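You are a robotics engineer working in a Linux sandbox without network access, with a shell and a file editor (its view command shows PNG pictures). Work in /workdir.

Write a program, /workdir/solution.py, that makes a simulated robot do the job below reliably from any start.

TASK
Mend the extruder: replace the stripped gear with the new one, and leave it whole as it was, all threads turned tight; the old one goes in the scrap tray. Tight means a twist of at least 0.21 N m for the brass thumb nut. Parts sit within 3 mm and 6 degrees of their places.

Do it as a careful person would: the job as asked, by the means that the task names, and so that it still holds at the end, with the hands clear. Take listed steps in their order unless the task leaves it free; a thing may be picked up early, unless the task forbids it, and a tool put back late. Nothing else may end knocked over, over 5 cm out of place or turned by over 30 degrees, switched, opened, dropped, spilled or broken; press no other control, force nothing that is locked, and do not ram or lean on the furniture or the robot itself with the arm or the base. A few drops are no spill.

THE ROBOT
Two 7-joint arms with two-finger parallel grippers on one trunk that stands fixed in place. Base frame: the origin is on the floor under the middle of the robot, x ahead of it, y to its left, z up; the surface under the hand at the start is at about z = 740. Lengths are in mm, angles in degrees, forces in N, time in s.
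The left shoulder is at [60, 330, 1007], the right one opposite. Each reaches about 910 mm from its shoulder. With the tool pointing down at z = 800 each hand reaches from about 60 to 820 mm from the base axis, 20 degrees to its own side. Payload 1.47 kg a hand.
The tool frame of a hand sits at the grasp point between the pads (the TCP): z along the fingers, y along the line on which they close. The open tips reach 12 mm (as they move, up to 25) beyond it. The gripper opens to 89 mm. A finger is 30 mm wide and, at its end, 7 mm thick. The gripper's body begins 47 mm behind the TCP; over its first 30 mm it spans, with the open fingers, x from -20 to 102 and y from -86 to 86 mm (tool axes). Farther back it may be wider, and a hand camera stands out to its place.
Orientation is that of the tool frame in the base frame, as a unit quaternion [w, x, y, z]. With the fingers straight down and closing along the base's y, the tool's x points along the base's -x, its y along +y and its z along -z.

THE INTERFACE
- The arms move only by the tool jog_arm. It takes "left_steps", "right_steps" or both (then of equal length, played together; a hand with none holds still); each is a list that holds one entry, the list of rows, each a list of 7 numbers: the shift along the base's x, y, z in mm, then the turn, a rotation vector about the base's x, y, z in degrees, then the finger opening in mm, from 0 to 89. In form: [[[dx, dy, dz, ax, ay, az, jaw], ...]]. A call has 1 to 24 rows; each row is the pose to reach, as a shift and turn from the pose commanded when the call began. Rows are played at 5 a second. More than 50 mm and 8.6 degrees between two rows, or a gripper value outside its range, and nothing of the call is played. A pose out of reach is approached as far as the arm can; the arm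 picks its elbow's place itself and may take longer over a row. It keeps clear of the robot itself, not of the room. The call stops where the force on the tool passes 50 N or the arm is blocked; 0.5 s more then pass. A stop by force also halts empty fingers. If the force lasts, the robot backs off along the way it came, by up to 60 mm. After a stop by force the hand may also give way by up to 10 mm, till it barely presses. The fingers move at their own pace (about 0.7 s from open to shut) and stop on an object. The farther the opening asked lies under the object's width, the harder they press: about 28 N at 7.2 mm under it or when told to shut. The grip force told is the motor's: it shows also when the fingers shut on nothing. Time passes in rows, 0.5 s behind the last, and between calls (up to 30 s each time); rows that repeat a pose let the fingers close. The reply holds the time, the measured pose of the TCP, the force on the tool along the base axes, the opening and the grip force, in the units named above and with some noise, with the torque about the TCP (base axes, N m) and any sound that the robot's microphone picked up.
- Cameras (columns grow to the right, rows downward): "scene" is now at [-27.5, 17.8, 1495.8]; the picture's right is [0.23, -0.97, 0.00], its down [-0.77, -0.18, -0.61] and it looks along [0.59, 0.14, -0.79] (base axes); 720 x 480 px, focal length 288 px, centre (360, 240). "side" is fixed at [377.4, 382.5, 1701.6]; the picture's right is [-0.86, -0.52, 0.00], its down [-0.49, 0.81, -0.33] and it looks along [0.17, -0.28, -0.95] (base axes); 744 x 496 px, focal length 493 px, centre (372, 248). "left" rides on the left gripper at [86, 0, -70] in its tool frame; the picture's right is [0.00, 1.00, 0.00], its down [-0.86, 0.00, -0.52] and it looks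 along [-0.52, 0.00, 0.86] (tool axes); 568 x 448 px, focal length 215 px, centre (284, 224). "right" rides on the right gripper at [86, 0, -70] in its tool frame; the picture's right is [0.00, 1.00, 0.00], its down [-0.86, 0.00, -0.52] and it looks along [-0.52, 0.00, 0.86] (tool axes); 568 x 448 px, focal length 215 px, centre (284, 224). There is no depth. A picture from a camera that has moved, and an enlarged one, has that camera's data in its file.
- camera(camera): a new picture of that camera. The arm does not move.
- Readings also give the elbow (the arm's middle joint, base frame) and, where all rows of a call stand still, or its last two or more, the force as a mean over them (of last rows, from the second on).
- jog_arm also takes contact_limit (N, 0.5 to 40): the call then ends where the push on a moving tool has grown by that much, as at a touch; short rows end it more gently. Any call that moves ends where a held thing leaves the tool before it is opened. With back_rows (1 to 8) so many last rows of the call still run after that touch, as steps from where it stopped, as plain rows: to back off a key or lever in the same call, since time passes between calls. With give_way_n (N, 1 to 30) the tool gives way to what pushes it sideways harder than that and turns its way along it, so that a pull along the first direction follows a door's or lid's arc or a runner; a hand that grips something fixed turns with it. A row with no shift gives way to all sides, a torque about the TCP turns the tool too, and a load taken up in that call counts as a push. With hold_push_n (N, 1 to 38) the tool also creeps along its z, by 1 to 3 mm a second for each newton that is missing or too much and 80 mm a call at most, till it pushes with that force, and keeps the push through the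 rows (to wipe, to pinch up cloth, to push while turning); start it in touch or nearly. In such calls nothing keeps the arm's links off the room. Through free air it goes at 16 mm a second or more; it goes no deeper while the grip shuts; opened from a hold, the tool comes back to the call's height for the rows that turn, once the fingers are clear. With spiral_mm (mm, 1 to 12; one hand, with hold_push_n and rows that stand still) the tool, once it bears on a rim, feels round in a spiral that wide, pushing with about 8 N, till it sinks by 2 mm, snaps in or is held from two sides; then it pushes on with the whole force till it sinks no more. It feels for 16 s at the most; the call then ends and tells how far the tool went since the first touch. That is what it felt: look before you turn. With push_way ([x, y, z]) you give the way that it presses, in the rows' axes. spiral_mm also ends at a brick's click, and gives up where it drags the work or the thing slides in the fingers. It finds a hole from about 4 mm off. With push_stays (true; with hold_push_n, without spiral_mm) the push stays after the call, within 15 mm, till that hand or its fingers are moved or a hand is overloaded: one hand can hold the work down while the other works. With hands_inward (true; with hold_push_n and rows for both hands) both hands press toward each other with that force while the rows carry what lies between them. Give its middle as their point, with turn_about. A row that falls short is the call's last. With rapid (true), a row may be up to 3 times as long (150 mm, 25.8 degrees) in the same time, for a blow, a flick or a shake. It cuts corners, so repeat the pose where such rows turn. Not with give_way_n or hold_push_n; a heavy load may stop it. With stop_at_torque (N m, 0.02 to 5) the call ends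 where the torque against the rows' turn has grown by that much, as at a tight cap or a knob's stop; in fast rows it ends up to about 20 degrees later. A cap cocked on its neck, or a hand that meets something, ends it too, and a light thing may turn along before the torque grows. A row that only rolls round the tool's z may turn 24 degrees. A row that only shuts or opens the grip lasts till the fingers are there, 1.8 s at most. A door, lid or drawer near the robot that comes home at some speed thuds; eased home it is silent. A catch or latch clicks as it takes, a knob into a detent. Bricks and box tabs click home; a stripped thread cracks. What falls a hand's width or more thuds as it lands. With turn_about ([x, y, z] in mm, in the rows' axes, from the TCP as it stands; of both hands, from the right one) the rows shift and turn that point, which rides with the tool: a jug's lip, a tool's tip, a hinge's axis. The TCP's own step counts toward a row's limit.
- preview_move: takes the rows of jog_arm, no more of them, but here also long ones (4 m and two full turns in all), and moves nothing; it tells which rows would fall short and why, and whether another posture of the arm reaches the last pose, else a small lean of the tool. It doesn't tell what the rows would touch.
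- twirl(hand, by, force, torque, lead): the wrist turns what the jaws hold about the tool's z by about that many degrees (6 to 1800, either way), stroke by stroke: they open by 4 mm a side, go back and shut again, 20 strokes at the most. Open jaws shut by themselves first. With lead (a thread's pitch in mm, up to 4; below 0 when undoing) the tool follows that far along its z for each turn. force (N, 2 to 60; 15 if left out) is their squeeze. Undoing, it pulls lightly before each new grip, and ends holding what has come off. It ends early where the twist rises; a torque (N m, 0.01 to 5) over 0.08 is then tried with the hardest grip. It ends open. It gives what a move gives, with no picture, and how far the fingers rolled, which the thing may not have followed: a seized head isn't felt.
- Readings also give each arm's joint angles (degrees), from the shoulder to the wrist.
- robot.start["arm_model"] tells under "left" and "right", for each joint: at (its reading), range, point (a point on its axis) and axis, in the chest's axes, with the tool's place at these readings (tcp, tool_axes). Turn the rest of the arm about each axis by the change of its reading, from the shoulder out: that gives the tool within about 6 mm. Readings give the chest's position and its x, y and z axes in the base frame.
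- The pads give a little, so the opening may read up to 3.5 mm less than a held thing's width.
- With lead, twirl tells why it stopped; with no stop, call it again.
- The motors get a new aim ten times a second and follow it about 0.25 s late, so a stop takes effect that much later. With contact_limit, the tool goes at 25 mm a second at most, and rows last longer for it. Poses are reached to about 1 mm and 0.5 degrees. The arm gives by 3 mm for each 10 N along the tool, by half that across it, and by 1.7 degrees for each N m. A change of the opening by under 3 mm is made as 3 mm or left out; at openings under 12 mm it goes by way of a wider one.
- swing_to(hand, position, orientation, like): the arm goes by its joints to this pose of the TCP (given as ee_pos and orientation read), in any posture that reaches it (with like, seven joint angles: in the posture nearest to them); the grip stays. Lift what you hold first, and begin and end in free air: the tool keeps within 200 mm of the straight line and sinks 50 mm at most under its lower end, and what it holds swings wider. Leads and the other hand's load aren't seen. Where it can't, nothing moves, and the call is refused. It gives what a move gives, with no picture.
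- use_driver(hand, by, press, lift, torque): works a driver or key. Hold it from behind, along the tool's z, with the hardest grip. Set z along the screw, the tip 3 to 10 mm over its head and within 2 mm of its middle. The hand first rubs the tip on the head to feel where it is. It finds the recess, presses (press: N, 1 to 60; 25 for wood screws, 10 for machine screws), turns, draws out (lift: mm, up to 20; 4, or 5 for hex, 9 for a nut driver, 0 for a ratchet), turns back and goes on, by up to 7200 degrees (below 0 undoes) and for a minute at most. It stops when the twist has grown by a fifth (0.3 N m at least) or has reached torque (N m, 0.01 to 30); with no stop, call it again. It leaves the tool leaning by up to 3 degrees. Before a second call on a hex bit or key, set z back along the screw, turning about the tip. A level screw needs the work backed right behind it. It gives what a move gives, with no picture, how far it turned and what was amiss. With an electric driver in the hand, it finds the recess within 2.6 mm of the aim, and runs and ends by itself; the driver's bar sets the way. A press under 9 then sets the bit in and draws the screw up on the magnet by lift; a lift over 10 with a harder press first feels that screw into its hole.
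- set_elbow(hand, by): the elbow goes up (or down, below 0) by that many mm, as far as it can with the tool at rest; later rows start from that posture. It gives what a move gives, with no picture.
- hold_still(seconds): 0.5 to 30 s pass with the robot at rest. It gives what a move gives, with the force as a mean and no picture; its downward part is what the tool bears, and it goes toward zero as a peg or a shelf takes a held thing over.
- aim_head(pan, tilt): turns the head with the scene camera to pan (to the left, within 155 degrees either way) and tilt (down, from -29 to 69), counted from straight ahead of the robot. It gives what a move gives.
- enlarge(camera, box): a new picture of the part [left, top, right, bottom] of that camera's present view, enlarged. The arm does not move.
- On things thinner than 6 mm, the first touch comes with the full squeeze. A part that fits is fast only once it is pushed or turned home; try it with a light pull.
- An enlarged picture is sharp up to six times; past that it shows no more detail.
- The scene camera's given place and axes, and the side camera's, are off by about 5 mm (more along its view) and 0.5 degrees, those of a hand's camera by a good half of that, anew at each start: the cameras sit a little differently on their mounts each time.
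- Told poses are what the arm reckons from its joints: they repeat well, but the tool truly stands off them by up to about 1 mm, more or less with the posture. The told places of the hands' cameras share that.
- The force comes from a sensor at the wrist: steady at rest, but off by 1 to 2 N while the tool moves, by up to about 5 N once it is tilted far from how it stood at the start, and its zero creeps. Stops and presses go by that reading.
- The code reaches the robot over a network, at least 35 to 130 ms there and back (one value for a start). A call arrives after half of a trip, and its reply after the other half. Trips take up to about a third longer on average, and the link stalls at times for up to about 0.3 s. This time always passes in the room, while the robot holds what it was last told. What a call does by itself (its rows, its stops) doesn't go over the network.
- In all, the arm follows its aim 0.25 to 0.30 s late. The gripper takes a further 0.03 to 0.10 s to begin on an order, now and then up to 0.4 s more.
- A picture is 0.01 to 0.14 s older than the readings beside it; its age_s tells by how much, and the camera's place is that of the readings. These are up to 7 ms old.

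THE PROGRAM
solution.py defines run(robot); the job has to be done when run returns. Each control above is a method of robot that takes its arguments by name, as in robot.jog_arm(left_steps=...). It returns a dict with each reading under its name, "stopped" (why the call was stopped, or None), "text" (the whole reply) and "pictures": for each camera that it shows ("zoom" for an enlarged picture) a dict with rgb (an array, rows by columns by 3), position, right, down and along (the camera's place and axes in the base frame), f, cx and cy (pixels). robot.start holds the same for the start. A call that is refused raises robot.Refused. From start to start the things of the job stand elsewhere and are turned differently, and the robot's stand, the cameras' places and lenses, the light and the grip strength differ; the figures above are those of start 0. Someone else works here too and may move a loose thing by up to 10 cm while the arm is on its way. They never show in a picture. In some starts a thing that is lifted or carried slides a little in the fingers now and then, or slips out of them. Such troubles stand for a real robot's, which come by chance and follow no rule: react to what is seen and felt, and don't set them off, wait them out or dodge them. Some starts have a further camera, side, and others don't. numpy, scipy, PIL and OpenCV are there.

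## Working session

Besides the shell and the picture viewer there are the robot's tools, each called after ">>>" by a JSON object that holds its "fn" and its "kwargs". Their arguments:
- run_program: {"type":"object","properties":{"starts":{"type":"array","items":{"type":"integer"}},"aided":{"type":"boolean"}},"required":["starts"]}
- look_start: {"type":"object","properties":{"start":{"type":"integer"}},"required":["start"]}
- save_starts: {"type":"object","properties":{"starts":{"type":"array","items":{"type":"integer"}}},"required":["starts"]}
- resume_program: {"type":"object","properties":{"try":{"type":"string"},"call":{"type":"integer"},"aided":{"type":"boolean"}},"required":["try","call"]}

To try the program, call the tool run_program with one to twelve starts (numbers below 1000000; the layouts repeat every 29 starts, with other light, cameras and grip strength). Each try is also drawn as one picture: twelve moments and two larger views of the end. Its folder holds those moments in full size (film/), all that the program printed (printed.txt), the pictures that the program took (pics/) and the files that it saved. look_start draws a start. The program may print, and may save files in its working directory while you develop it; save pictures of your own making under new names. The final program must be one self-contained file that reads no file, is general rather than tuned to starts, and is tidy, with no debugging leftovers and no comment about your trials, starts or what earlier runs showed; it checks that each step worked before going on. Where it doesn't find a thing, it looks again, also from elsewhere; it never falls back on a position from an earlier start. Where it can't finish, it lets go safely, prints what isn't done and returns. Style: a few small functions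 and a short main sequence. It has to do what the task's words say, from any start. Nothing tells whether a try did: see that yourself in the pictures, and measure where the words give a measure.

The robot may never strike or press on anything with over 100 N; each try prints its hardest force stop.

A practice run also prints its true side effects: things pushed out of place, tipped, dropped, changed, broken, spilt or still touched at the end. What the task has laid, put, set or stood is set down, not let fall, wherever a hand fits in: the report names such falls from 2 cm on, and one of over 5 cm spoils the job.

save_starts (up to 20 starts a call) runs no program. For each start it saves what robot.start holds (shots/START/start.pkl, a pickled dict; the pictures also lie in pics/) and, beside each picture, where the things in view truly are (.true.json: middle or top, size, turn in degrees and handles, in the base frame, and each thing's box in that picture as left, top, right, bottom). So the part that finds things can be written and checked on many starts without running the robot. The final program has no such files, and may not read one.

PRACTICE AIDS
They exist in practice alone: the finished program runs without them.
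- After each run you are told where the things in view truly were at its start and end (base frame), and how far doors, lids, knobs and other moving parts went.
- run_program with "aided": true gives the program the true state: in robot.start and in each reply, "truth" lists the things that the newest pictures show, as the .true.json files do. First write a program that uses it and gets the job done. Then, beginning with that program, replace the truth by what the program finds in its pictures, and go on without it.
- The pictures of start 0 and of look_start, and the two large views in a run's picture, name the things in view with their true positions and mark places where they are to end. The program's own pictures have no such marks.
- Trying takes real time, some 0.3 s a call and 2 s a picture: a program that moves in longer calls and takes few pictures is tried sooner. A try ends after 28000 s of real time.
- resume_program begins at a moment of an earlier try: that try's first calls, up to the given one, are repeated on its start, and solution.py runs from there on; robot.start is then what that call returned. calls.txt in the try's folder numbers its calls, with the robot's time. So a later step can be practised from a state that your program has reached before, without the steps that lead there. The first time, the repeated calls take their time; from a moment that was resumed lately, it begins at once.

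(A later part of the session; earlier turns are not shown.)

```bash
cd /workdir && ls && ls dev && wc -l dev/p*.py && cat dev/p1*.py
```

```text
__pycache__
build.sh
dev
mine
pics
runs
shots
solution.py
start0
dv.py
e1.py
e2.py
e3.py
e4.py
e5.py
e6.py
e7.py
e8.py
e9.py
final.py
hooks.py
keep_016.py
keep_021.py
lg.sh
lib.py
m.py
p1_vision.py
p2_parts.py
p3_arm.py
p4_bench.py
p5_hands.py
resume.sh
tr.sh
vis0.py
  204 dev/p1_vision.py
  145 dev/p2_parts.py
  102 dev/p3_arm.py
  269 dev/p4_bench.py
  272 dev/p5_hands.py
  992 total
"""Mend the extruder: take it apart, scrap the stripped gear, fit the new one and build it up again.

Lengths are in mm and angles in degrees. A pose is a 4 x 4 matrix in the base frame. A part's own frame
has its origin in the middle of its underside and z along its bore. The extruder's frame lies on the table
under the middle of the bridge, with y towards the motor. A hand's frame is the tool frame turned over, so
that z points up from the fingers and the camera sits on its -x side.
"""
from contextlib import suppress
from dataclasses import dataclass

import cv2
import numpy as np
from scipy.ndimage import binary_erosion, binary_fill_holes, binary_opening, distance_transform_edt, maximum_filter
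from scipy.optimize import least_squares
from scipy.spatial.distance import cdist
from scipy.spatial.transform import Rotation


class Trouble(Exception):
    """A step did not work out."""


# ---------------------------------------------------------------- poses

def frame(place=(0, 0, 0), yaw=0.0, lean=(0, 0, 0)):
    """The pose at a place, turned about z by yaw and then leaned by a rotation vector."""
    pose = np.eye(4)
    turn = Rotation.from_rotvec(lean, degrees=True) * Rotation.from_euler("z", yaw, degrees=True)
    pose[:3, :3], pose[:3, 3] = turn.as_matrix(), place
    return pose


def nudge(six):
    """The pose for a shift and a rotation vector."""
    return frame(six[:3], 0, six[3:])


def raised(pose, by):
    return frame((0, 0, by)) @ pose


def apply(pose, points):
    return np.asarray(points, float) @ pose[:3, :3].T + pose[:3, 3]


def yaw_of(pose):
    return np.degrees(np.arctan2(pose[1, 0] - pose[0, 1], pose[0, 0] + pose[1, 1]))


def tilt_of(pose):
    return np.degrees(np.arccos(np.clip(pose[2, 2], -1, 1)))


def tumbled(pose):
    return tilt_of(pose) > 15


def step_between(start, end):
    """The shift and the rotation vector, in the base's axes, that lead from one pose to another."""
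    turn = Rotation.from_matrix(end[:3, :3] @ start[:3, :3].T).as_rotvec(degrees=True)
    return np.r_[end[:3, 3] - start[:3, 3], turn]


def stepped(pose, six):
    return frame(pose[:3, 3] + six[:3], 0, six[3:]) @ frame(-pose[:3, 3]) @ pose


def wrap(angle, period=360.0):
    return (angle + period / 2) % period - period / 2


def apart(a, b):
    """The distance between two poses, seen from above."""
    return np.linalg.norm(a[:2, 3] - b[:2, 3])


# ---------------------------------------------------------------- outlines: rows of an edge point and its direction

def polygon(corners, z, step=3.0):
    rows = []
    for a, b in zip(corners, np.roll(corners, -1, axis=0)):
        length = np.linalg.norm(b - a)
        count = max(1, round(length / step))
        rows += [[*(a + (b - a) * (i + 0.5) / count), z, *((b - a) / length), 0] for i in range(count)]
    return np.array(rows)


def ring(radius, z, y=0.0, count=32):
    a = np.arange(count) * 2 * np.pi / count
    return np.c_[radius * np.cos(a), y + radius * np.sin(a), 0 * a + z, -np.sin(a), np.cos(a), 0 * a]


def box(half_x, half_y, z):
    return polygon(np.array([[1, 1], [-1, 1], [-1, -1], [1, -1]]) * [half_x, half_y], z)


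def teeth(count, flank, z, phase=0.0):
    """A toothed rim; flank lists distance from the axis and half width, from a tooth's root to its tip."""
    tooth = np.array([complex(r, -w) for r, w in flank] + [complex(r, w) for r, w in flank[::-1]])
    corners = np.outer(np.exp(2j * np.pi * (np.arange(count) + phase) / count), tooth).ravel()
    return polygon(np.c_[corners.real, corners.imag], z)


# ---------------------------------------------------------------- pictures

class View:
    """A picture, its camera's told pose and the error of the camera's mount."""

    def __init__(self, picture, mount=np.eye(4)):
        self.rgb = cv2.GaussianBlur(np.asarray(picture["rgb"], np.float32), (0, 0), 0.8)
        self.size = np.array(self.rgb.shape[1::-1])
        self.f, self.centre = picture["f"], np.array([picture["cx"], picture["cy"]]) - 0.5
        self.told, self.mount = np.eye(4), mount
        self.told[:3] = np.array([picture[key] for key in ("right", "down", "along", "position")]).T

    def project(self, points):
        seen = apply(np.linalg.inv(self.told @ self.mount), points)
        return seen[..., :2] / np.maximum(seen[..., 2:], 1.0) * self.f + self.centre

    def ray(self, point):
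        way = point - self.told[:3, 3]
        return way / np.linalg.norm(way)

    def pixel_size(self, points):
        return np.linalg.norm(points - self.told[:3, 3], axis=-1) / self.f

    def sample(self, pixels):
        return cv2.remap(self.rgb, pixels.astype(np.float32), None, cv2.INTER_LINEAR)

    def flat(self, plane, half, cell):
        """The picture as it lies on a plane; rows run along the plane's x and columns along its y."""
        steps = np.arange(-half, half + 1) * cell
        x, y = np.meshgrid(steps, steps, indexing="ij")
        return self.sample(self.project(apply(plane, np.dstack([x, y, 0 * x]))))

    def enlarged(self, robot, camera, pose, half):
        """A new, enlarged picture of the level circle of that radius round a pose."""
        pixels = np.clip(self.project(pose[:3, 3] + ring(half, 0)[:, :3]), 0, self.size)
        span = self.size * np.clip((np.ptp(pixels, axis=0) / self.size).max(), 1 / 6, 1)
        corner = np.clip((pixels.min(axis=0) + pixels.max(axis=0) - span) / 2, 0, self.size - span)
        reply = robot.enlarge(camera=camera, box=[int(value) for value in (*corner, *(corner + span))])
        return View(reply["pictures"]["zoom"], self.mount)


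def edge_field(image):
    """Edge directions as complex numbers of twice the angle, near 1 in size on any clear edge."""
    image = cv2.GaussianBlur(np.log(image + 12), (0, 0), 1.0)
    slope = (cv2.Sobel(image, -1, 0, 1) + 1j * cv2.Sobel(image, -1, 1, 0)) / 8
    doubled = (slope ** 2).sum(axis=2)
    return (doubled / (np.abs(doubled) + 0.03 ** 2)).astype(np.complex64)


def match(view, outline, guess, reach=0, swing=0):
    """Slide and turn an outline in its plane round a guess; give the best score (0 to 1) and its pose."""
    cell = max(view.pixel_size(guess[:3, 3]), np.clip(reach / 40, 0.3, 1.0))
    spots, normals = (outline[:, 0] + 1j * outline[:, 1]) / cell, -(outline[:, 3] - 1j * outline[:, 4]) ** 2
    span, margin = int(reach / cell), int(np.abs(spots).max()) + 2
    edges = {z: edge_field(view.flat(guess @ frame((0, 0, z)), span + margin, cell)) for z in set(outline[:, 2])}
    x, y = np.mgrid[-span:span + 1, -span:span + 1] * cell
    best = -1.0, guess
    for yaw in np.arange(-swing, swing + 0.01, np.degrees(1.5 / margin)):
        turn, total = np.exp(1j * np.radians(yaw)), 0
        for spot, normal, z in zip(np.rint(spots * turn + margin * (1 + 1j)), normals / turn ** 2, outline[:, 2]):
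            i, j = int(spot.real), int(spot.imag)
            total = total + (edges[z][i:i + len(x), j:j + len(x)] * np.complex64(normal)).real
        scores = total / len(outline)
        if scores.max() > best[0]:
            best = scores.max(), guess @ frame((x.flat[scores.argmax()], y.flat[scores.argmax()], 0), yaw)
    return best


def nearest_edges(view, outline, pose, reach):
    """For each outline point: the picture's edge nearest to it, and its normal in mm per pixel (0: none)."""
    points = apply(pose, outline[:, :3])
    pixels, scale = view.project(points), view.pixel_size(points)[:, None]
    along = view.project(apply(pose, outline[:, :3] + 0.1 * outline[:, 3:])) - pixels
    along /= np.linalg.norm(along, axis=1, keepdims=True)
    across, width = along[:, ::-1] * [1, -1], max(1.5, reach / np.median(scale))
    steps = np.arange(-np.ceil(width) - 1, np.ceil(width) + 1.1, 0.5)
    lines = pixels[:, None] + steps[:, None] * across[:, None]
    colours = sum(view.sample(lines + k * along[:, None]) for k in (-1, 0, 1)) / 3
    slope, steps = np.linalg.norm(colours[:, 2:] - colours[:, :-2], axis=2), steps[2:-2]
    before, here, after = slope[:, :-2], slope[:, 1:-1], slope[:, 2:]
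    peaks = here * (here >= before) * (here >= after) / (np.linalg.norm(colours[:, 2:-2], axis=2) + 20)
    best = np.arange(len(pixels)), np.argmax(peaks * np.exp(-(steps / width) ** 2), axis=1)
    offset = steps[best[1]] + 0.25 * (before - after)[best] / np.minimum((before - 2 * here + after)[best], -1e-6)
    inside = np.all((pixels > width + 3) & (pixels < view.size - width - 3), axis=1)
    return pixels + offset[:, None] * across, across * scale * (inside & (peaks[best] > 0.015))[:, None]


def refine(sights, pose, slack):
    """Fit pairs of a view and an outline to the pictures' edges; slack is how far the pose's six numbers may be off."""
    six = np.zeros(6)
    for reach in (1.2, 0.7, 0.4, 0.4):
        found = [(view, outline[:, :3], *nearest_edges(view, outline, pose @ nudge(six), reach))
                 for view, outline in sights]

        def misfit(x):
            gaps = np.hstack([[], *(((view.project(apply(pose @ nudge(x), points)) - edges) * normals).sum(axis=1)
                                    for view, points, edges, normals in found)])
            return np.r_[gaps / np.sqrt(1 + np.abs(gaps) / (0.15 * reach)), 0.1 * x / slack]

        six = least_squares(misfit, six, method="lm", x_scale=1.0).x
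    return pose @ nudge(six)
```

```bash
cd /workdir && cat dev/p2*.py dev/p3*.py
```

```text
def likeness(image, tint):
    """How near each pixel comes to a tint: log red / green, log blue / green and log brightness.

    The green mat serves as the reference for the light and the camera's colour cast.
    """
    light = np.log(image + 10)
    own = np.dstack([light[..., 0] - light[..., 1], light[..., 2] - light[..., 1], light.mean(axis=2)])
    green = own[(own[..., 0] < -0.12) & (own[..., 1] < -0.03)]
    cast = np.median(green, axis=0) - MAT if len(green) else 0
    return np.exp(-(((own - cast - tint) / (0.25, 0.25, 0.7)) ** 2).sum(axis=2))


# ---------------------------------------------------------------- the parts

MAT, WHITE, GREY = (-0.26, -0.16, 4.55), (-0.02, -0.02, 5.25), (-0.03, 0.05, 4.8)
BRASS, BROWN, ORANGE, RED = (0.24, -0.86, 4.5), (0.3, -0.55, 4.1), (0.95, -0.7, 4.5), (1.33, -0.07, 4.3)

KNURL = [(13.0, 1.16), (14.0, 0.62)]
PINION = [(9.48, 1.34), (11.3, 1.55), (12.4, 1.15), (13.86, 0.45)]
WHEEL = [(21.44, 1.39), (23.2, 1.54), (24.4, 1.18), (25.85, 0.45)]
STUD_Y, IDLER_Y, DRIVE_Y, TOP = 73.2, 5.7, -30.7, 123.0

NUT = np.vstack([teeth(24, KNURL, 15), ring(3.3, 15)])
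NUT_BELOW = np.vstack([teeth(24, KNURL, 5), ring(7, 0, 0, 48), ring(3.3, 0)])
BRIDGE = np.vstack([box(15.05, 86.2, 8), ring(4.5, 8, IDLER_Y), ring(4.5, 8, DRIVE_Y),
                    ring(3.5, 8, STUD_Y, 16), ring(3.5, 8, -STUD_Y, 16)])
BUSHING = np.vstack([ring(7.5, 8), ring(4.92, 8)])
BUSHING_BELOW = np.vstack([ring(7.5, 0), ring(4.92, 0)])
DRIVE = np.vstack([teeth(24, WHEEL, 10), ring(11, 22, 0, 64), ring(4.3, 22)])
DRIVE_BELOW = np.vstack([teeth(24, WHEEL, 0), ring(4.3, 0, 0, 64)])
DOUBLE = np.vstack([teeth(12, PINION, 26), ring(4.3, 26), teeth(24, WHEEL, 10, 0.5)])
DOUBLE_BELOW = np.vstack([teeth(24, WHEEL, 0, 0.5), ring(4.3, 0, 0, 64)])
TRAY = np.vstack([box(55, 45, 22), box(52, 42, 22)])
EXTRUDER = np.vstack([box(15, 58, 108)[np.abs(box(15, 58, 108)[:, 4]) > 0.5],
                      ring(13.6, TOP, STUD_Y), ring(13.6, TOP, -STUD_Y),
                      ring(4.5, 108, IDLER_Y, 12), ring(4.5, 108, DRIVE_Y, 12)])
EXTRUDER_BODY = np.vstack([box(50, 100, 15), box(30, 90, 40), box(30, 90, 64),
                           *(ring(7, z, y, 8) for z in (80, 100, 119) for y in (STUD_Y, -STUD_Y)),
                           *(ring(4, z, y, 8) for z in (85, 106) for y in (IDLER_Y, DRIVE_Y))])[:, :3]

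LYING = np.array([9, 9, 0.01, 0.01, 0.01, 9])
UPRIGHT = np.array([9, 9, 9, 0.01, 0.01, 9])
LOOSE = np.full(6, 9.0)
LEANS = [frame(yaw=heading) @ frame(lean=(0, tilt, 0)) for tilt in range(0, 181, 15)
         for heading in np.linspace(0, 360, max(1, round(24 * np.sin(np.radians(tilt)))), endpoint=False)]
TIPPING = 60        # the pitch of a hand that is to tip a tumbled part over


@dataclass(eq=False)
class Part:
    name: str
    tint: tuple
    outline: np.ndarray             # its edges as seen from above
    underside: np.ndarray = None    # and from below, if it can tumble
    sure: float = 0.5               # the score of its outline from which on it counts as seen
    period: float = 15              # the least turn that leaves it looking the same
    neck: float = 0.0               # its width where it is gripped when upright
    tips: float = 1.5               # how far over its underside the fingertips then end
    sides: range = range(0, 360, 15)  # and the hand's yaws at which that can be done
    waist: float = 5.0              # the height of the middle of its widest rim
    place: tuple = None             # where it belongs in the extruder's frame
    pin: float = 0.0                # how far the pin that it sits on stands out over that place
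    pose: np.ndarray = None         # where it was last seen
    seat: np.ndarray = None         # where the arm that works on it saw it in the extruder
    arm: "Arm" = None

    @property
    def radius(self):
        return np.hypot(*self.outline[:, :2].T).max()

    @property
    def height(self):
        return self.outline[:, 2].max()

    @property
    def width(self):
        return 2 * self.radius if tumbled(self.pose) else self.neck

    def middle(self, pose):
        return frame(apply(pose, (0, 0, self.height / 2)))

    def points(self, pose):
        below = self.outline * [1, 1, 0, 1, 1, 1] if self.underside is None else self.underside
        return apply(pose, np.vstack([self.outline, below])[::3, :3])

    def alike(self, pose):
        return [pose @ frame(yaw=yaw) for yaw in np.arange(0, 360, self.period)]

    def grips(self, pose, pitch):
        """The hand's poses that grip it, pitched by that much about the line on which the fingers close."""
        angle = np.radians(pitch)
        hand = frame((15 * (1 - np.sin(angle)) * np.cos(angle), 0, 0), 0, (0, pitch, 0)) @ frame((-15, 0, 25))
        if not tumbled(pose):
            return [pose @ frame((0, 0, self.tips), yaw) @ hand for yaw in self.sides]
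        x, y, z = apply(pose, (0, 0, self.waist))
        z = max(z - 12.5, self.points(pose)[:, 2].min() + 1.5)
        heading = np.degrees(np.arctan2(pose[1, 2], pose[0, 2]))
        yaws = range(0, 360, 15) if tilt_of(pose) > 170 else [0] if pitch == TIPPING else [0, 180]
        return [frame((x, y, z), heading + yaw) @ hand for yaw in yaws]

    def tipped(self, pose, hand):
        """The hand's pose that has tipped it from upside down onto its rim, or from there upright."""
        tilt, pivot = tilt_of(pose), apply(pose, (0, 0, self.waist))
        turn = tilt - 90 if tilt > 105 else min(tilt, 90)
        return frame(pivot, 0, -turn * hand[:3, 1]) @ frame(-pivot) @ hand

    def sights(self, views, pose):
        """Each view that does not show it edge-on, with the outline of the side that it shows."""
        facings = [-view.ray(pose[:3, 3]) @ pose[:3, 2] for view in views]
        sights = [(view, self.outline if facing > 0 else self.underside)
                  for view, facing in zip(views, facings) if abs(facing) > 0.33]
        return [sight for sight in sights if sight[1] is not None]

    def scores(self, views, pose):
        return sorted([0, 0] + [match(*sight, pose)[0] for sight in self.sights(views, pose)])

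    def locate(self, view, guess, reach, slack):
        """Its pose in a picture, near an upright guess; None if it is not there."""
        pose = match(view, self.outline, guess, reach, min(15, self.period / 2))[1]
        pose = refine([(view, self.outline)], pose, slack)
        return pose if match(view, self.outline, pose)[0] > self.sure else None

    def recognise(self, views, middle):
        """Its pose near a place, however it lies, as the last view shows and another confirms it; or None."""
        view, leans = views[-1], LEANS[:1] if self.underside is None else LEANS
        guesses = [middle @ lean @ frame((0, 0, -self.height / 2)) for lean in leans]
        found = [(*match(*sight, guess, 8 + self.radius / 2, self.period / 2), sight)
                 for guess in guesses for sight in self.sights([view], guess)]
        rated = [(self.sure + 0.15, None)]
        for _, pose, sight in sorted(found, key=lambda item: -item[0])[:6]:
            pose = refine([sight], pose, UPRIGHT if self.underside is None else LOOSE)
            ray = view.ray(apply(pose, sight[1][:, :3]).mean(axis=0))
            poses = [frame(ray * depth) @ pose for depth in np.arange(-24, 24, 0.8)]
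            pose = max(poses, key=lambda pose: sum(self.scores(views[:-1], pose)))
            pose = refine(self.sights(views, pose), pose, LOOSE)
            rated.append((self.scores(views, pose)[-2], pose))
        return max(rated, key=lambda item: item[0])[1]

    def blobs(self, views, plane, half, cell):
        """How much each place of a plane looks like it by its colour."""
        like = np.mean([likeness(view.flat(plane, half, cell), self.tint) for view in views], axis=0)
        inner, outer = 0.6 * np.abs(self.outline[:, :2]).max(axis=0).min() / cell, 2 * self.radius / cell
        return cv2.GaussianBlur(like, (0, 0), inner) - 2 * cv2.GaussianBlur(like, (0, 0), outer)


# ---------------------------------------------------------------- arms

FLIP = (-1, 1, -1)


class Arm:
    """One arm with its gripper and its camera."""

    def __init__(self, robot, name):
        self.robot, self.name, self.side = robot, name, 1 if name == "left" else -1
        self.shoulder = np.array(robot.start["chest position"]) + [60, 330 * self.side, 0]
        self.read(robot.start)
        self.jaw = min(self.gap, 89.0)
        self.camera = View(robot.start["pictures"][name])
        self.camera_place = np.linalg.inv(self.pose) @ self.camera.told

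    def read(self, reply, planned=None):
        """Take over a reply's readings; aim is the best guess of the pose that the next rows start from."""
        self.reply, self.pose = reply, frame(reply[self.name + "_ee_pos"])
        self.pose[:3, :3] = Rotation.from_quat(np.roll(reply[self.name + "_orientation"], -1)).as_matrix() * FLIP
        self.force, self.torque = np.array(reply[self.name + "_ft_force"]), np.array(reply[self.name + "_torque"])
        self.gap, self.squeeze = reply[self.name + "_finger_gap"], reply[self.name + "_finger_force"]
        self.aim = self.pose if planned is None else stepped(planned, 0.3 * step_between(planned, self.pose))

    def jog(self, poses, **options):
        """Play poses as rows; tell whether the hand got to the last one."""
        rows = [[*step_between(self.aim, pose).tolist(), float(self.jaw)] for pose in poses]
        reply = self.robot.jog_arm(**{self.name + "_steps": [rows]}, **options)
        arrived = not reply["stopped"] and "out of reach" not in reply["text"]
        self.read(reply, poses[-1] if arrived and "hold_push_n" not in options else None)
        return arrived

    def coordinates(self, pose, near=135):
        """Place, yaw and lean of a pose, with the yaw counted as the wrist's roll is when near that angle."""
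        yaw = self.side * near + wrap(yaw_of(pose) - self.side * near)
        return np.r_[pose[:3, 3], yaw, step_between(frame(yaw=yaw), pose)[3:]]

    def roll(self, pose):
        return self.side * self.coordinates(pose)[3]

    def path(self, stops, step=40.0):
        """The poses that lead straight from stop to stop, turning the way that the wrist can."""
        points = [self.coordinates(self.aim, self.reply[self.name + "_joint angles"][6] + 135)]
        for stop in stops:
            way = self.coordinates(stop) - points[-1]
            way[3] = wrap(way[3]) if abs(wrap(way[3])) < 10 else way[3]
            count = int(max(np.linalg.norm(way[:3]) / step, (abs(way[3]) + np.linalg.norm(way[4:])) / 8.3)) + 1
            points += [points[-1] + way * (i + 1) / count for i in range(count)]
        return [frame(point[:3], point[3], point[4:]) for point in points[1:] + points[-1:]]

    def move(self, *stops, step=40.0, **options):
        """Tell whether the hand got by all these poses to the last one."""
        path = self.path(stops, step)
        return all(self.jog(path[i:i + 24], **options) for i in range(0, len(path), 24))

    def go(self, *stops):
        """Move through free air."""
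        if not self.move(*stops):
            raise Trouble(f"the {self.name} arm was stopped on its way")

    def lower(self, by, step, force):
        """Go down till the hand feels that force; tell whether it went all the way."""
        return self.move(raised(self.aim, -by), step=step, contact_limit=force)

    def grip(self, jaw):
        self.jaw = jaw
        self.jog([self.aim] * 2)

    def holds(self, part):
        return abs(self.gap - part.width) < 3 and self.squeeze > 5

    def twirl(self, **options):
        self.read(self.robot.twirl(hand=self.name, **options))
        self.jaw = self.gap
        return self.reply

    def rest(self):
        """Go aside, and there take up the posture with the elbow outwards."""
        pose = frame((330, 480 * self.side, 1060), 90 * self.side)
        self.move(pose)
        orientation = np.roll(Rotation.from_matrix(pose[:3, :3] * FLIP).as_quat(), 1)
        with suppress(self.robot.Refused):
            self.read(self.robot.swing_to(hand=self.name, position=pose[:3, 3].tolist(),
                                          orientation=orientation.tolist(), like=[-108, 78, 135, 123, -51, 118, -60]))

    def reaches(self, pose):
        """Whether the wrist can get to where it has to be for this pose of the hand."""
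        wrist = (apply(pose, (0, 0, 247)) - self.shoulder) @ pose[:3, :3]
        return 200 < np.hypot(np.hypot(*wrist[:2]) - 76, wrist[2]) < 641

    def within_reach(self, pose):
        """The pose, drawn in towards the shoulder as far as is needed."""
        inward = np.r_[self.shoulder[:2] - pose[:2, 3], 0] / 100
        poses = (frame(inward * i) @ pose for i in range(100))
        return frame(inward * 3) @ next(pose for pose in poses if self.reaches(pose))

    def look(self, pose, half):
        """An enlarged picture of what lies round a pose."""
        self.camera.told = self.pose @ self.camera_place
        return self.camera.enlarged(self.robot, self.name, pose, half)
```

```bash
cd /workdir && cat dev/p4*.py
```

```text
# ---------------------------------------------------------------- the work place

CELL, HALF = 5.0, 80        # the map of the table: a cell's size, and the cells from its middle to its border


class Bench:
    """The arms and all that is known of the things on the table."""

    def __init__(self, robot):
        self.robot, self.arms = robot, [Arm(robot, "left"), Arm(robot, "right")]
        self.arm, self.held, self.grasp = self.arms[0], None, None
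        self.site = self.scene = self.room = self.paper = None
        self.nuts = [Part(name, BRASS, NUT, NUT_BELOW, 0.4, neck=28, tips=4.5, waist=10, place=(0, y, 108), pin=11)
                     for name, y in (("first thumb nut", STUD_Y), ("second thumb nut", -STUD_Y))]
        self.bridge = Part("bridge", GREY, BRIDGE, period=360, neck=30, sides=(90, 270), place=(0, 0, 100), pin=19)
        self.bushing = Part("bushing", BRASS, BUSHING, BUSHING_BELOW, 0.45, neck=15, waist=4,
                            place=(0, IDLER_Y, 91), pin=15)
        self.drive = Part("drive gear", ORANGE, DRIVE, DRIVE_BELOW, 0.3, neck=22, tips=13, place=(0, DRIVE_Y, 77), pin=29)
        self.old, self.new = [Part(name, tint, DOUBLE, DOUBLE_BELOW, 0.28, period=30, neck=27, tips=13,
                                   sides=range(15, 360, 30), place=(0, IDLER_Y, 65), pin=41)
                              for name, tint in (("stripped gear", BROWN), ("new gear", WHITE))]
        self.tray = Part("scrap tray", RED, TRAY, sure=0.4, period=180)
        self.parts = [*self.nuts, self.bridge, self.bushing, self.drive, self.old, self.new, self.tray]

    def use(self, arm):
        """Work with this arm from now on, with the other one out of the way."""
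        if arm is not self.arm:
            self.arm.rest()
        self.arm = arm
        return arm

    def by_nearness(self, pose):
        return sorted(self.arms, key=lambda arm: np.linalg.norm(arm.shoulder - pose[:3, 3]))

    def others(self, part):
        return [other for other in self.parts if other is not part and other.pose is not None]

    def on_extruder(self, pose):
        return pose[2, 3] > self.site[2, 3] + 45

    def on_pin(self, part, pose):
        return self.on_extruder(pose) and not tumbled(pose) and apart(pose, self.site @ frame(part.place)) < 5

    def over(self, hand, part):
        """The pose above this one at which the fingers and a part in them pass over everything."""
        lowest = 25 + part.tips + 10 * np.sin(np.radians(tilt_of(hand)))
        return raised(hand, max(0, self.site[2, 3] + TOP + 5 + lowest - hand[2, 3]))

    def obstacles(self, part):
        return np.vstack([apply(self.site, EXTRUDER_BODY), self.paper,
                          *(other.points(other.pose) for other in self.others(part))])

    def best(self, arm, part, pose, hands, roll=90):
        """The cost and the best of the hand's poses for a part at a pose; the cost is infinite if none will do.

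        It rises as the hand has less room. Among equals, the hand that is nearest to that roll is taken.
        """
        obstacles, rated = self.obstacles(part), [(np.inf, np.inf, None)]
        for hand in hands:
            tipping = tilt_of(hand) > TIPPING - 5
            poses = [hand, part.tipped(pose, hand)] if tipping else [hand]
            in_range = 30 < arm.roll(hand) < 190 if tipping else -10 < arm.roll(hand) < 275
            if in_range and all(arm.reaches(one) for one in [*poses, self.over(hand, part)]):
                if self.on_pin(part, pose):
                    cost = abs(wrap(yaw_of(hand) - yaw_of(self.site) - 90, 180))
                else:
                    room = min(clearance(one, part.width + 12, obstacles) for one in poses)
                    cost = 5 * max(0, 15 - room) if room > 0 else np.inf
                rated.append((cost + 0.15 * abs(arm.roll(hand) - roll), cost, hand))
        return min(rated, key=lambda item: item[0])[1:]

    def best_grip(self, part, pose, way):
        return self.best(way[0], part, pose, part.grips(pose, way[1]))

    def best_way(self, part, pose, favourite):
        """The arm and the pitch of its hand that suit a part at a pose; the favourite, if it will do."""
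        pitches = [0] if self.on_pin(part, pose) else [0, 8, 16, 24, 32]
        if favourite[1] == TIPPING and not self.on_extruder(pose):
            pitches = [TIPPING, *pitches]
        costs = {(arm, pitch): self.best_grip(part, pose, (arm, pitch))[0] + 60 * ((arm, pitch) != favourite) + 25 * rank
                 for arm in self.arms for rank, pitch in enumerate(pitches)}
        if min(costs.values()) == np.inf:
            raise Trouble(f"no hand can get at the place for the {part.name}")
        return min(costs, key=costs.get)

    def space_round(self, points, obstacles):
        """How much bare mat there is round these points."""
        cells = np.rint(apply(np.linalg.inv(self.site), points)[:, :2] / CELL + HALF).clip(0, 2 * HALF).astype(int)
        return min(self.room[tuple(cells.T)].min(), cdist(points[:, :2], obstacles[:, :2]).min())

    def free_spot(self, *ways):
        """A pose on the mat for the held part, where it can be gripped again in these ways.

        It is the best by the length of the way there, the turn of the hand and the nearness of the table's front edge.
        """
        part, now = self.held, self.arm.pose @ self.grasp
        laid = frame(-now[:3, 3]) @ now if tumbled(now) else frame(yaw=yaw_of(now))
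        laid, obstacles = raised(laid, -part.points(laid)[:, 2].min()), self.obstacles(part)
        cells = np.argwhere(self.room[::3, ::3] > 25) * 3 - HALF
        places = apply(self.site, np.c_[cells * CELL, np.zeros(len(cells))])
        effort = np.linalg.norm(places - now[:3, 3], axis=1) + 0.5 * np.maximum(0, self.site[0, 3] - places[:, 0])
        turns = np.arange(-180, 180, 30)
        order = np.argsort((effort[:, None] + np.abs(turns)).ravel())
        for margin, cost in ((30, 10), (15, 45)):
            for index in order:
                spot = frame(places[index // len(turns)], turns[index % len(turns)]) @ laid
                if (self.space_round(part.points(spot)[::2], obstacles) > margin
                        and self.best(self.arm, part, spot, [spot @ np.linalg.inv(self.grasp)])[0] < cost
                        and all(self.best_grip(part, spot, way)[0] < cost for way in ways)):
                    return spot
        raise Trouble(f"there is no room to set the {part.name} down")


def clearance(hand, jaw, points):
    """How near the points come to the fingers, their links, the gripper with its camera and the wrist."""
    local = apply(np.linalg.inv(hand), points)
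    boxes = [(-15, 15, jaw / 2 + 8, -25, 5), (-18, 18, jaw / 2 + 42, 5, 47),
             (-102, 25, jaw / 2 + 42, 47, 90), (-102, 50, 55, 90, 250)]
    gaps = [local - np.clip(local, (back, -side, low), (front, side, high)) for back, front, side, low, high in boxes]
    return np.linalg.norm(gaps, axis=2).min(initial=100)


def travel(bench, part, goal):
    """Take the hand up, across over everything and clear of the leaflet, and down to a pose."""
    arm = bench.arm
    start, end = bench.over(arm.aim, part), bench.over(goal, part)
    routes = [(start, frame((-back, 0, 0)) @ start, frame((-back, 0, 0)) @ end, end, goal) for back in (0, 80, 160)]
    arm.go(*max(routes, key=lambda stops: min(5, *(clearance(one, arm.jaw, bench.paper) for one in arm.path(stops)))))


# ---------------------------------------------------------------- finding things

def find_extruder(bench):
    """Find the extruder roughly, with the head's camera."""
    for arm in bench.arms:
        arm.rest()
    for pan in (0, 30, -30):
        bench.robot.aim_head(pan=pan, tilt=50)
        ahead = frame(yaw=pan) @ frame((600, 0, 740))
        bench.scene = View(bench.robot.camera(camera="scene")["pictures"]["scene"])
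        score, bench.site = match(bench.scene.enlarged(bench.robot, "scene", ahead, 330), EXTRUDER, ahead, 250, 180)
        if score > 0.68:
            return
    raise Trouble("the extruder is not to be seen")


def calibrate(bench, arm):
    """Sight both nuts from several sides; that gives the error of the camera's mount and the extruder's pose."""
    sightings, spot = [], apply(bench.site, (0, 0, TOP + 55)) + (0, 40 * arm.side, 0)
    bench.use(arm)
    for yaw, pitch in ((30, 0), (90, 25), (90, -25), (180, 0), (250, 0)):
        arm.go(arm.within_reach(frame(spot, yaw * arm.side) @ frame(lean=(0, pitch, 0))))
        for nut in bench.nuts:
            guess, top = bench.site @ frame(nut.place), (0, 0, nut.height)
            view = arm.look(guess @ frame(top), 40)
            pose = nut.locate(view, guess, 25, UPRIGHT)
            if pose is not None:
                sightings.append((view, np.add(nut.place, top), view.project(apply(pose, top))))
    if len(sightings) < 5:
        raise Trouble(f"the {arm.name} hand's camera does not show the nuts")

    def misfit(x):
        gaps = []
        for view, place, pixel in sightings:
            view.mount, point = nudge(x[:6]), apply(bench.site @ frame(x[6:9], x[9]), place)
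            gaps += list((view.project(point) - pixel) * view.pixel_size(point))
        return np.r_[np.array(gaps) / 0.4, x[:3] / 3, x[3:6] / 0.4, x[8] / 0.6]

    x = least_squares(misfit, np.zeros(10), loss="soft_l1", f_scale=2).x
    arm.camera.mount, bench.site = nudge(x[:6]), bench.site @ frame(x[6:9], x[9])


def map_table(bench):
    """Map how much bare mat there is round each place, and stand a wall wherever there is paper."""
    bench.arm.rest()
    plan = bench.scene.enlarged(bench.robot, "scene", bench.site, 420).flat(bench.site, HALF, CELL)
    mat, white = likeness(plan, MAT), likeness(plan, WHITE)
    bench.room = distance_transform_edt(np.pad(mat > np.maximum(white, 0.5), 1))[1:-1, 1:-1] * CELL
    paper = np.pad(white > np.maximum(mat, 0.4), ((0, 1), (0, 0)), constant_values=True)
    paper = binary_opening(binary_fill_holes(paper), np.ones((13, 13)))
    rim = (np.argwhere(paper & ~binary_erosion(paper)) - HALF)[::2] * CELL
    bench.paper = apply(bench.site, np.array([(*point, z) for point in rim for z in range(20, 280, 40)]).reshape(-1, 3))


def view_from(bench, part, hand, pose, half):
    """A list of the picture of a pose from a pose of the hand; it is empty if the hand cannot be there."""
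    hand = bench.arm.within_reach(hand)
    if clearance(hand, 89, bench.paper) < 15:
        return []
    with suppress(Trouble):
        travel(bench, part, hand)
    return [bench.arm.look(pose, half)]


def spots(bench, part, middle):
    """The places on the table round a pose, and on the extruder, that look most like a part by their colour."""
    arm, cell, half = bench.arm, 3.0, 140
    hands = [frame(apply(middle, (x, y * arm.side, 300)), yaw * arm.side) @ frame(lean=(0, 20, 0))
             for x, y, yaw in ((0, 140, 90), (-140, 0, 45), (0, -100, 90))]
    views = [view for hand in hands for view in view_from(bench, part, hand, middle, 600)]
    if not views:
        return []
    levels = np.arange(part.height / 2, TOP + 15, 12)
    blobs = np.dstack([part.blobs(views, raised(middle, z), half, cell) - z / 4000 for z in levels])
    x, y = np.mgrid[-half:half + 1, -half:half + 1] * cell
    on_site = apply(np.linalg.inv(bench.site) @ middle, np.dstack([x, y, 0 * x]))
    blobs[..., 1:] *= np.all(np.abs(on_site) < (55, 105, 9), axis=2)[..., None]
    peaks = np.argwhere((blobs == maximum_filter(blobs, (9, 9, 5))) & (blobs > 0.02))
    found = [middle @ frame(((i - half) * cell, (j - half) * cell, levels[k]))
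             for i, j, k in sorted(peaks, key=lambda peak: -blobs[tuple(peak)])]
    taken = [other.middle(other.pose)[:3, 3] for other in bench.others(part) if other.tint == part.tint]
    return [spot for spot in found if all(np.linalg.norm(spot[:3, 3] - place) > 18 for place in taken)
            and cdist(np.linspace(bench.site[:3, 3], spot[:3, 3]), bench.paper).min(initial=100) > 22][:3]


def examine(bench, part, spot):
    """Look at a place from all round till the part is recognised there; give its pose or None."""
    arm, views = bench.use(bench.by_nearness(spot)[0]), []
    for heading in (45, 90, 0, -45, 135, 180, 225, 270):
        camera = frame(spot[:3, 3], heading * arm.side) @ frame((-220, 0, 160))
        hand = frame(camera[:3, 3], max(0, heading) * arm.side) @ frame((86, 0, 0))
        for view in view_from(bench, part, hand, spot, 1.5 * part.radius + 20):
            views.append(view)
            pose = part.recognise(views, spot) if len(views) > 1 else None
            if pose is not None:
                return pose
    return None


def find(bench, part):
    """Search for a part round the place where it was last, and then farther out to either side."""
    last = bench.site if part.pose is None else part.middle(part.pose)
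    for arm in bench.arms:
        arm.jaw = 89.0
    for shift in (0, 300, -300):
        middle = frame((last[0, 3], last[1, 3] + shift, bench.site[2, 3]))
        bench.use(bench.by_nearness(middle)[0])
        for spot in spots(bench, part, middle) + [last] * (shift == 0):
            pose = examine(bench, part, spot)
            if pose is not None:
                if part is bench.bushing and tilt_of(pose) > 90:
                    pose = pose @ frame((0, 0, part.height), 0, (180, 0, 0))
                upright = np.radians(tilt_of(pose)) * part.radius < 2
                part.pose = frame(pose[:3, 3], yaw_of(pose)) if upright else pose
                return
    raise Trouble(f"the {part.name} is not to be seen")


def see(bench, part, slack=LYING):
    """Look at an upright part where it should be, and note where it is."""
    view = bench.arm.look(raised(part.pose, part.height), part.radius + 14)
    pose = part.locate(view, part.pose, 10, slack)
    if pose is None:
        raise Trouble(f"the {part.name} is not where it was")
    part.pose = pose


def survey(bench):
    find_extruder(bench)
    for arm in bench.arms:
        calibrate(bench, arm)
    map_table(bench)
    for part in (*bench.nuts, bench.bridge, bench.bushing, bench.drive, bench.old):
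        part.pose = bench.site @ frame(part.place)
        part.arm = bench.by_nearness(part.pose)[0]
    find(bench, bench.new)
    find(bench, bench.tray)
```

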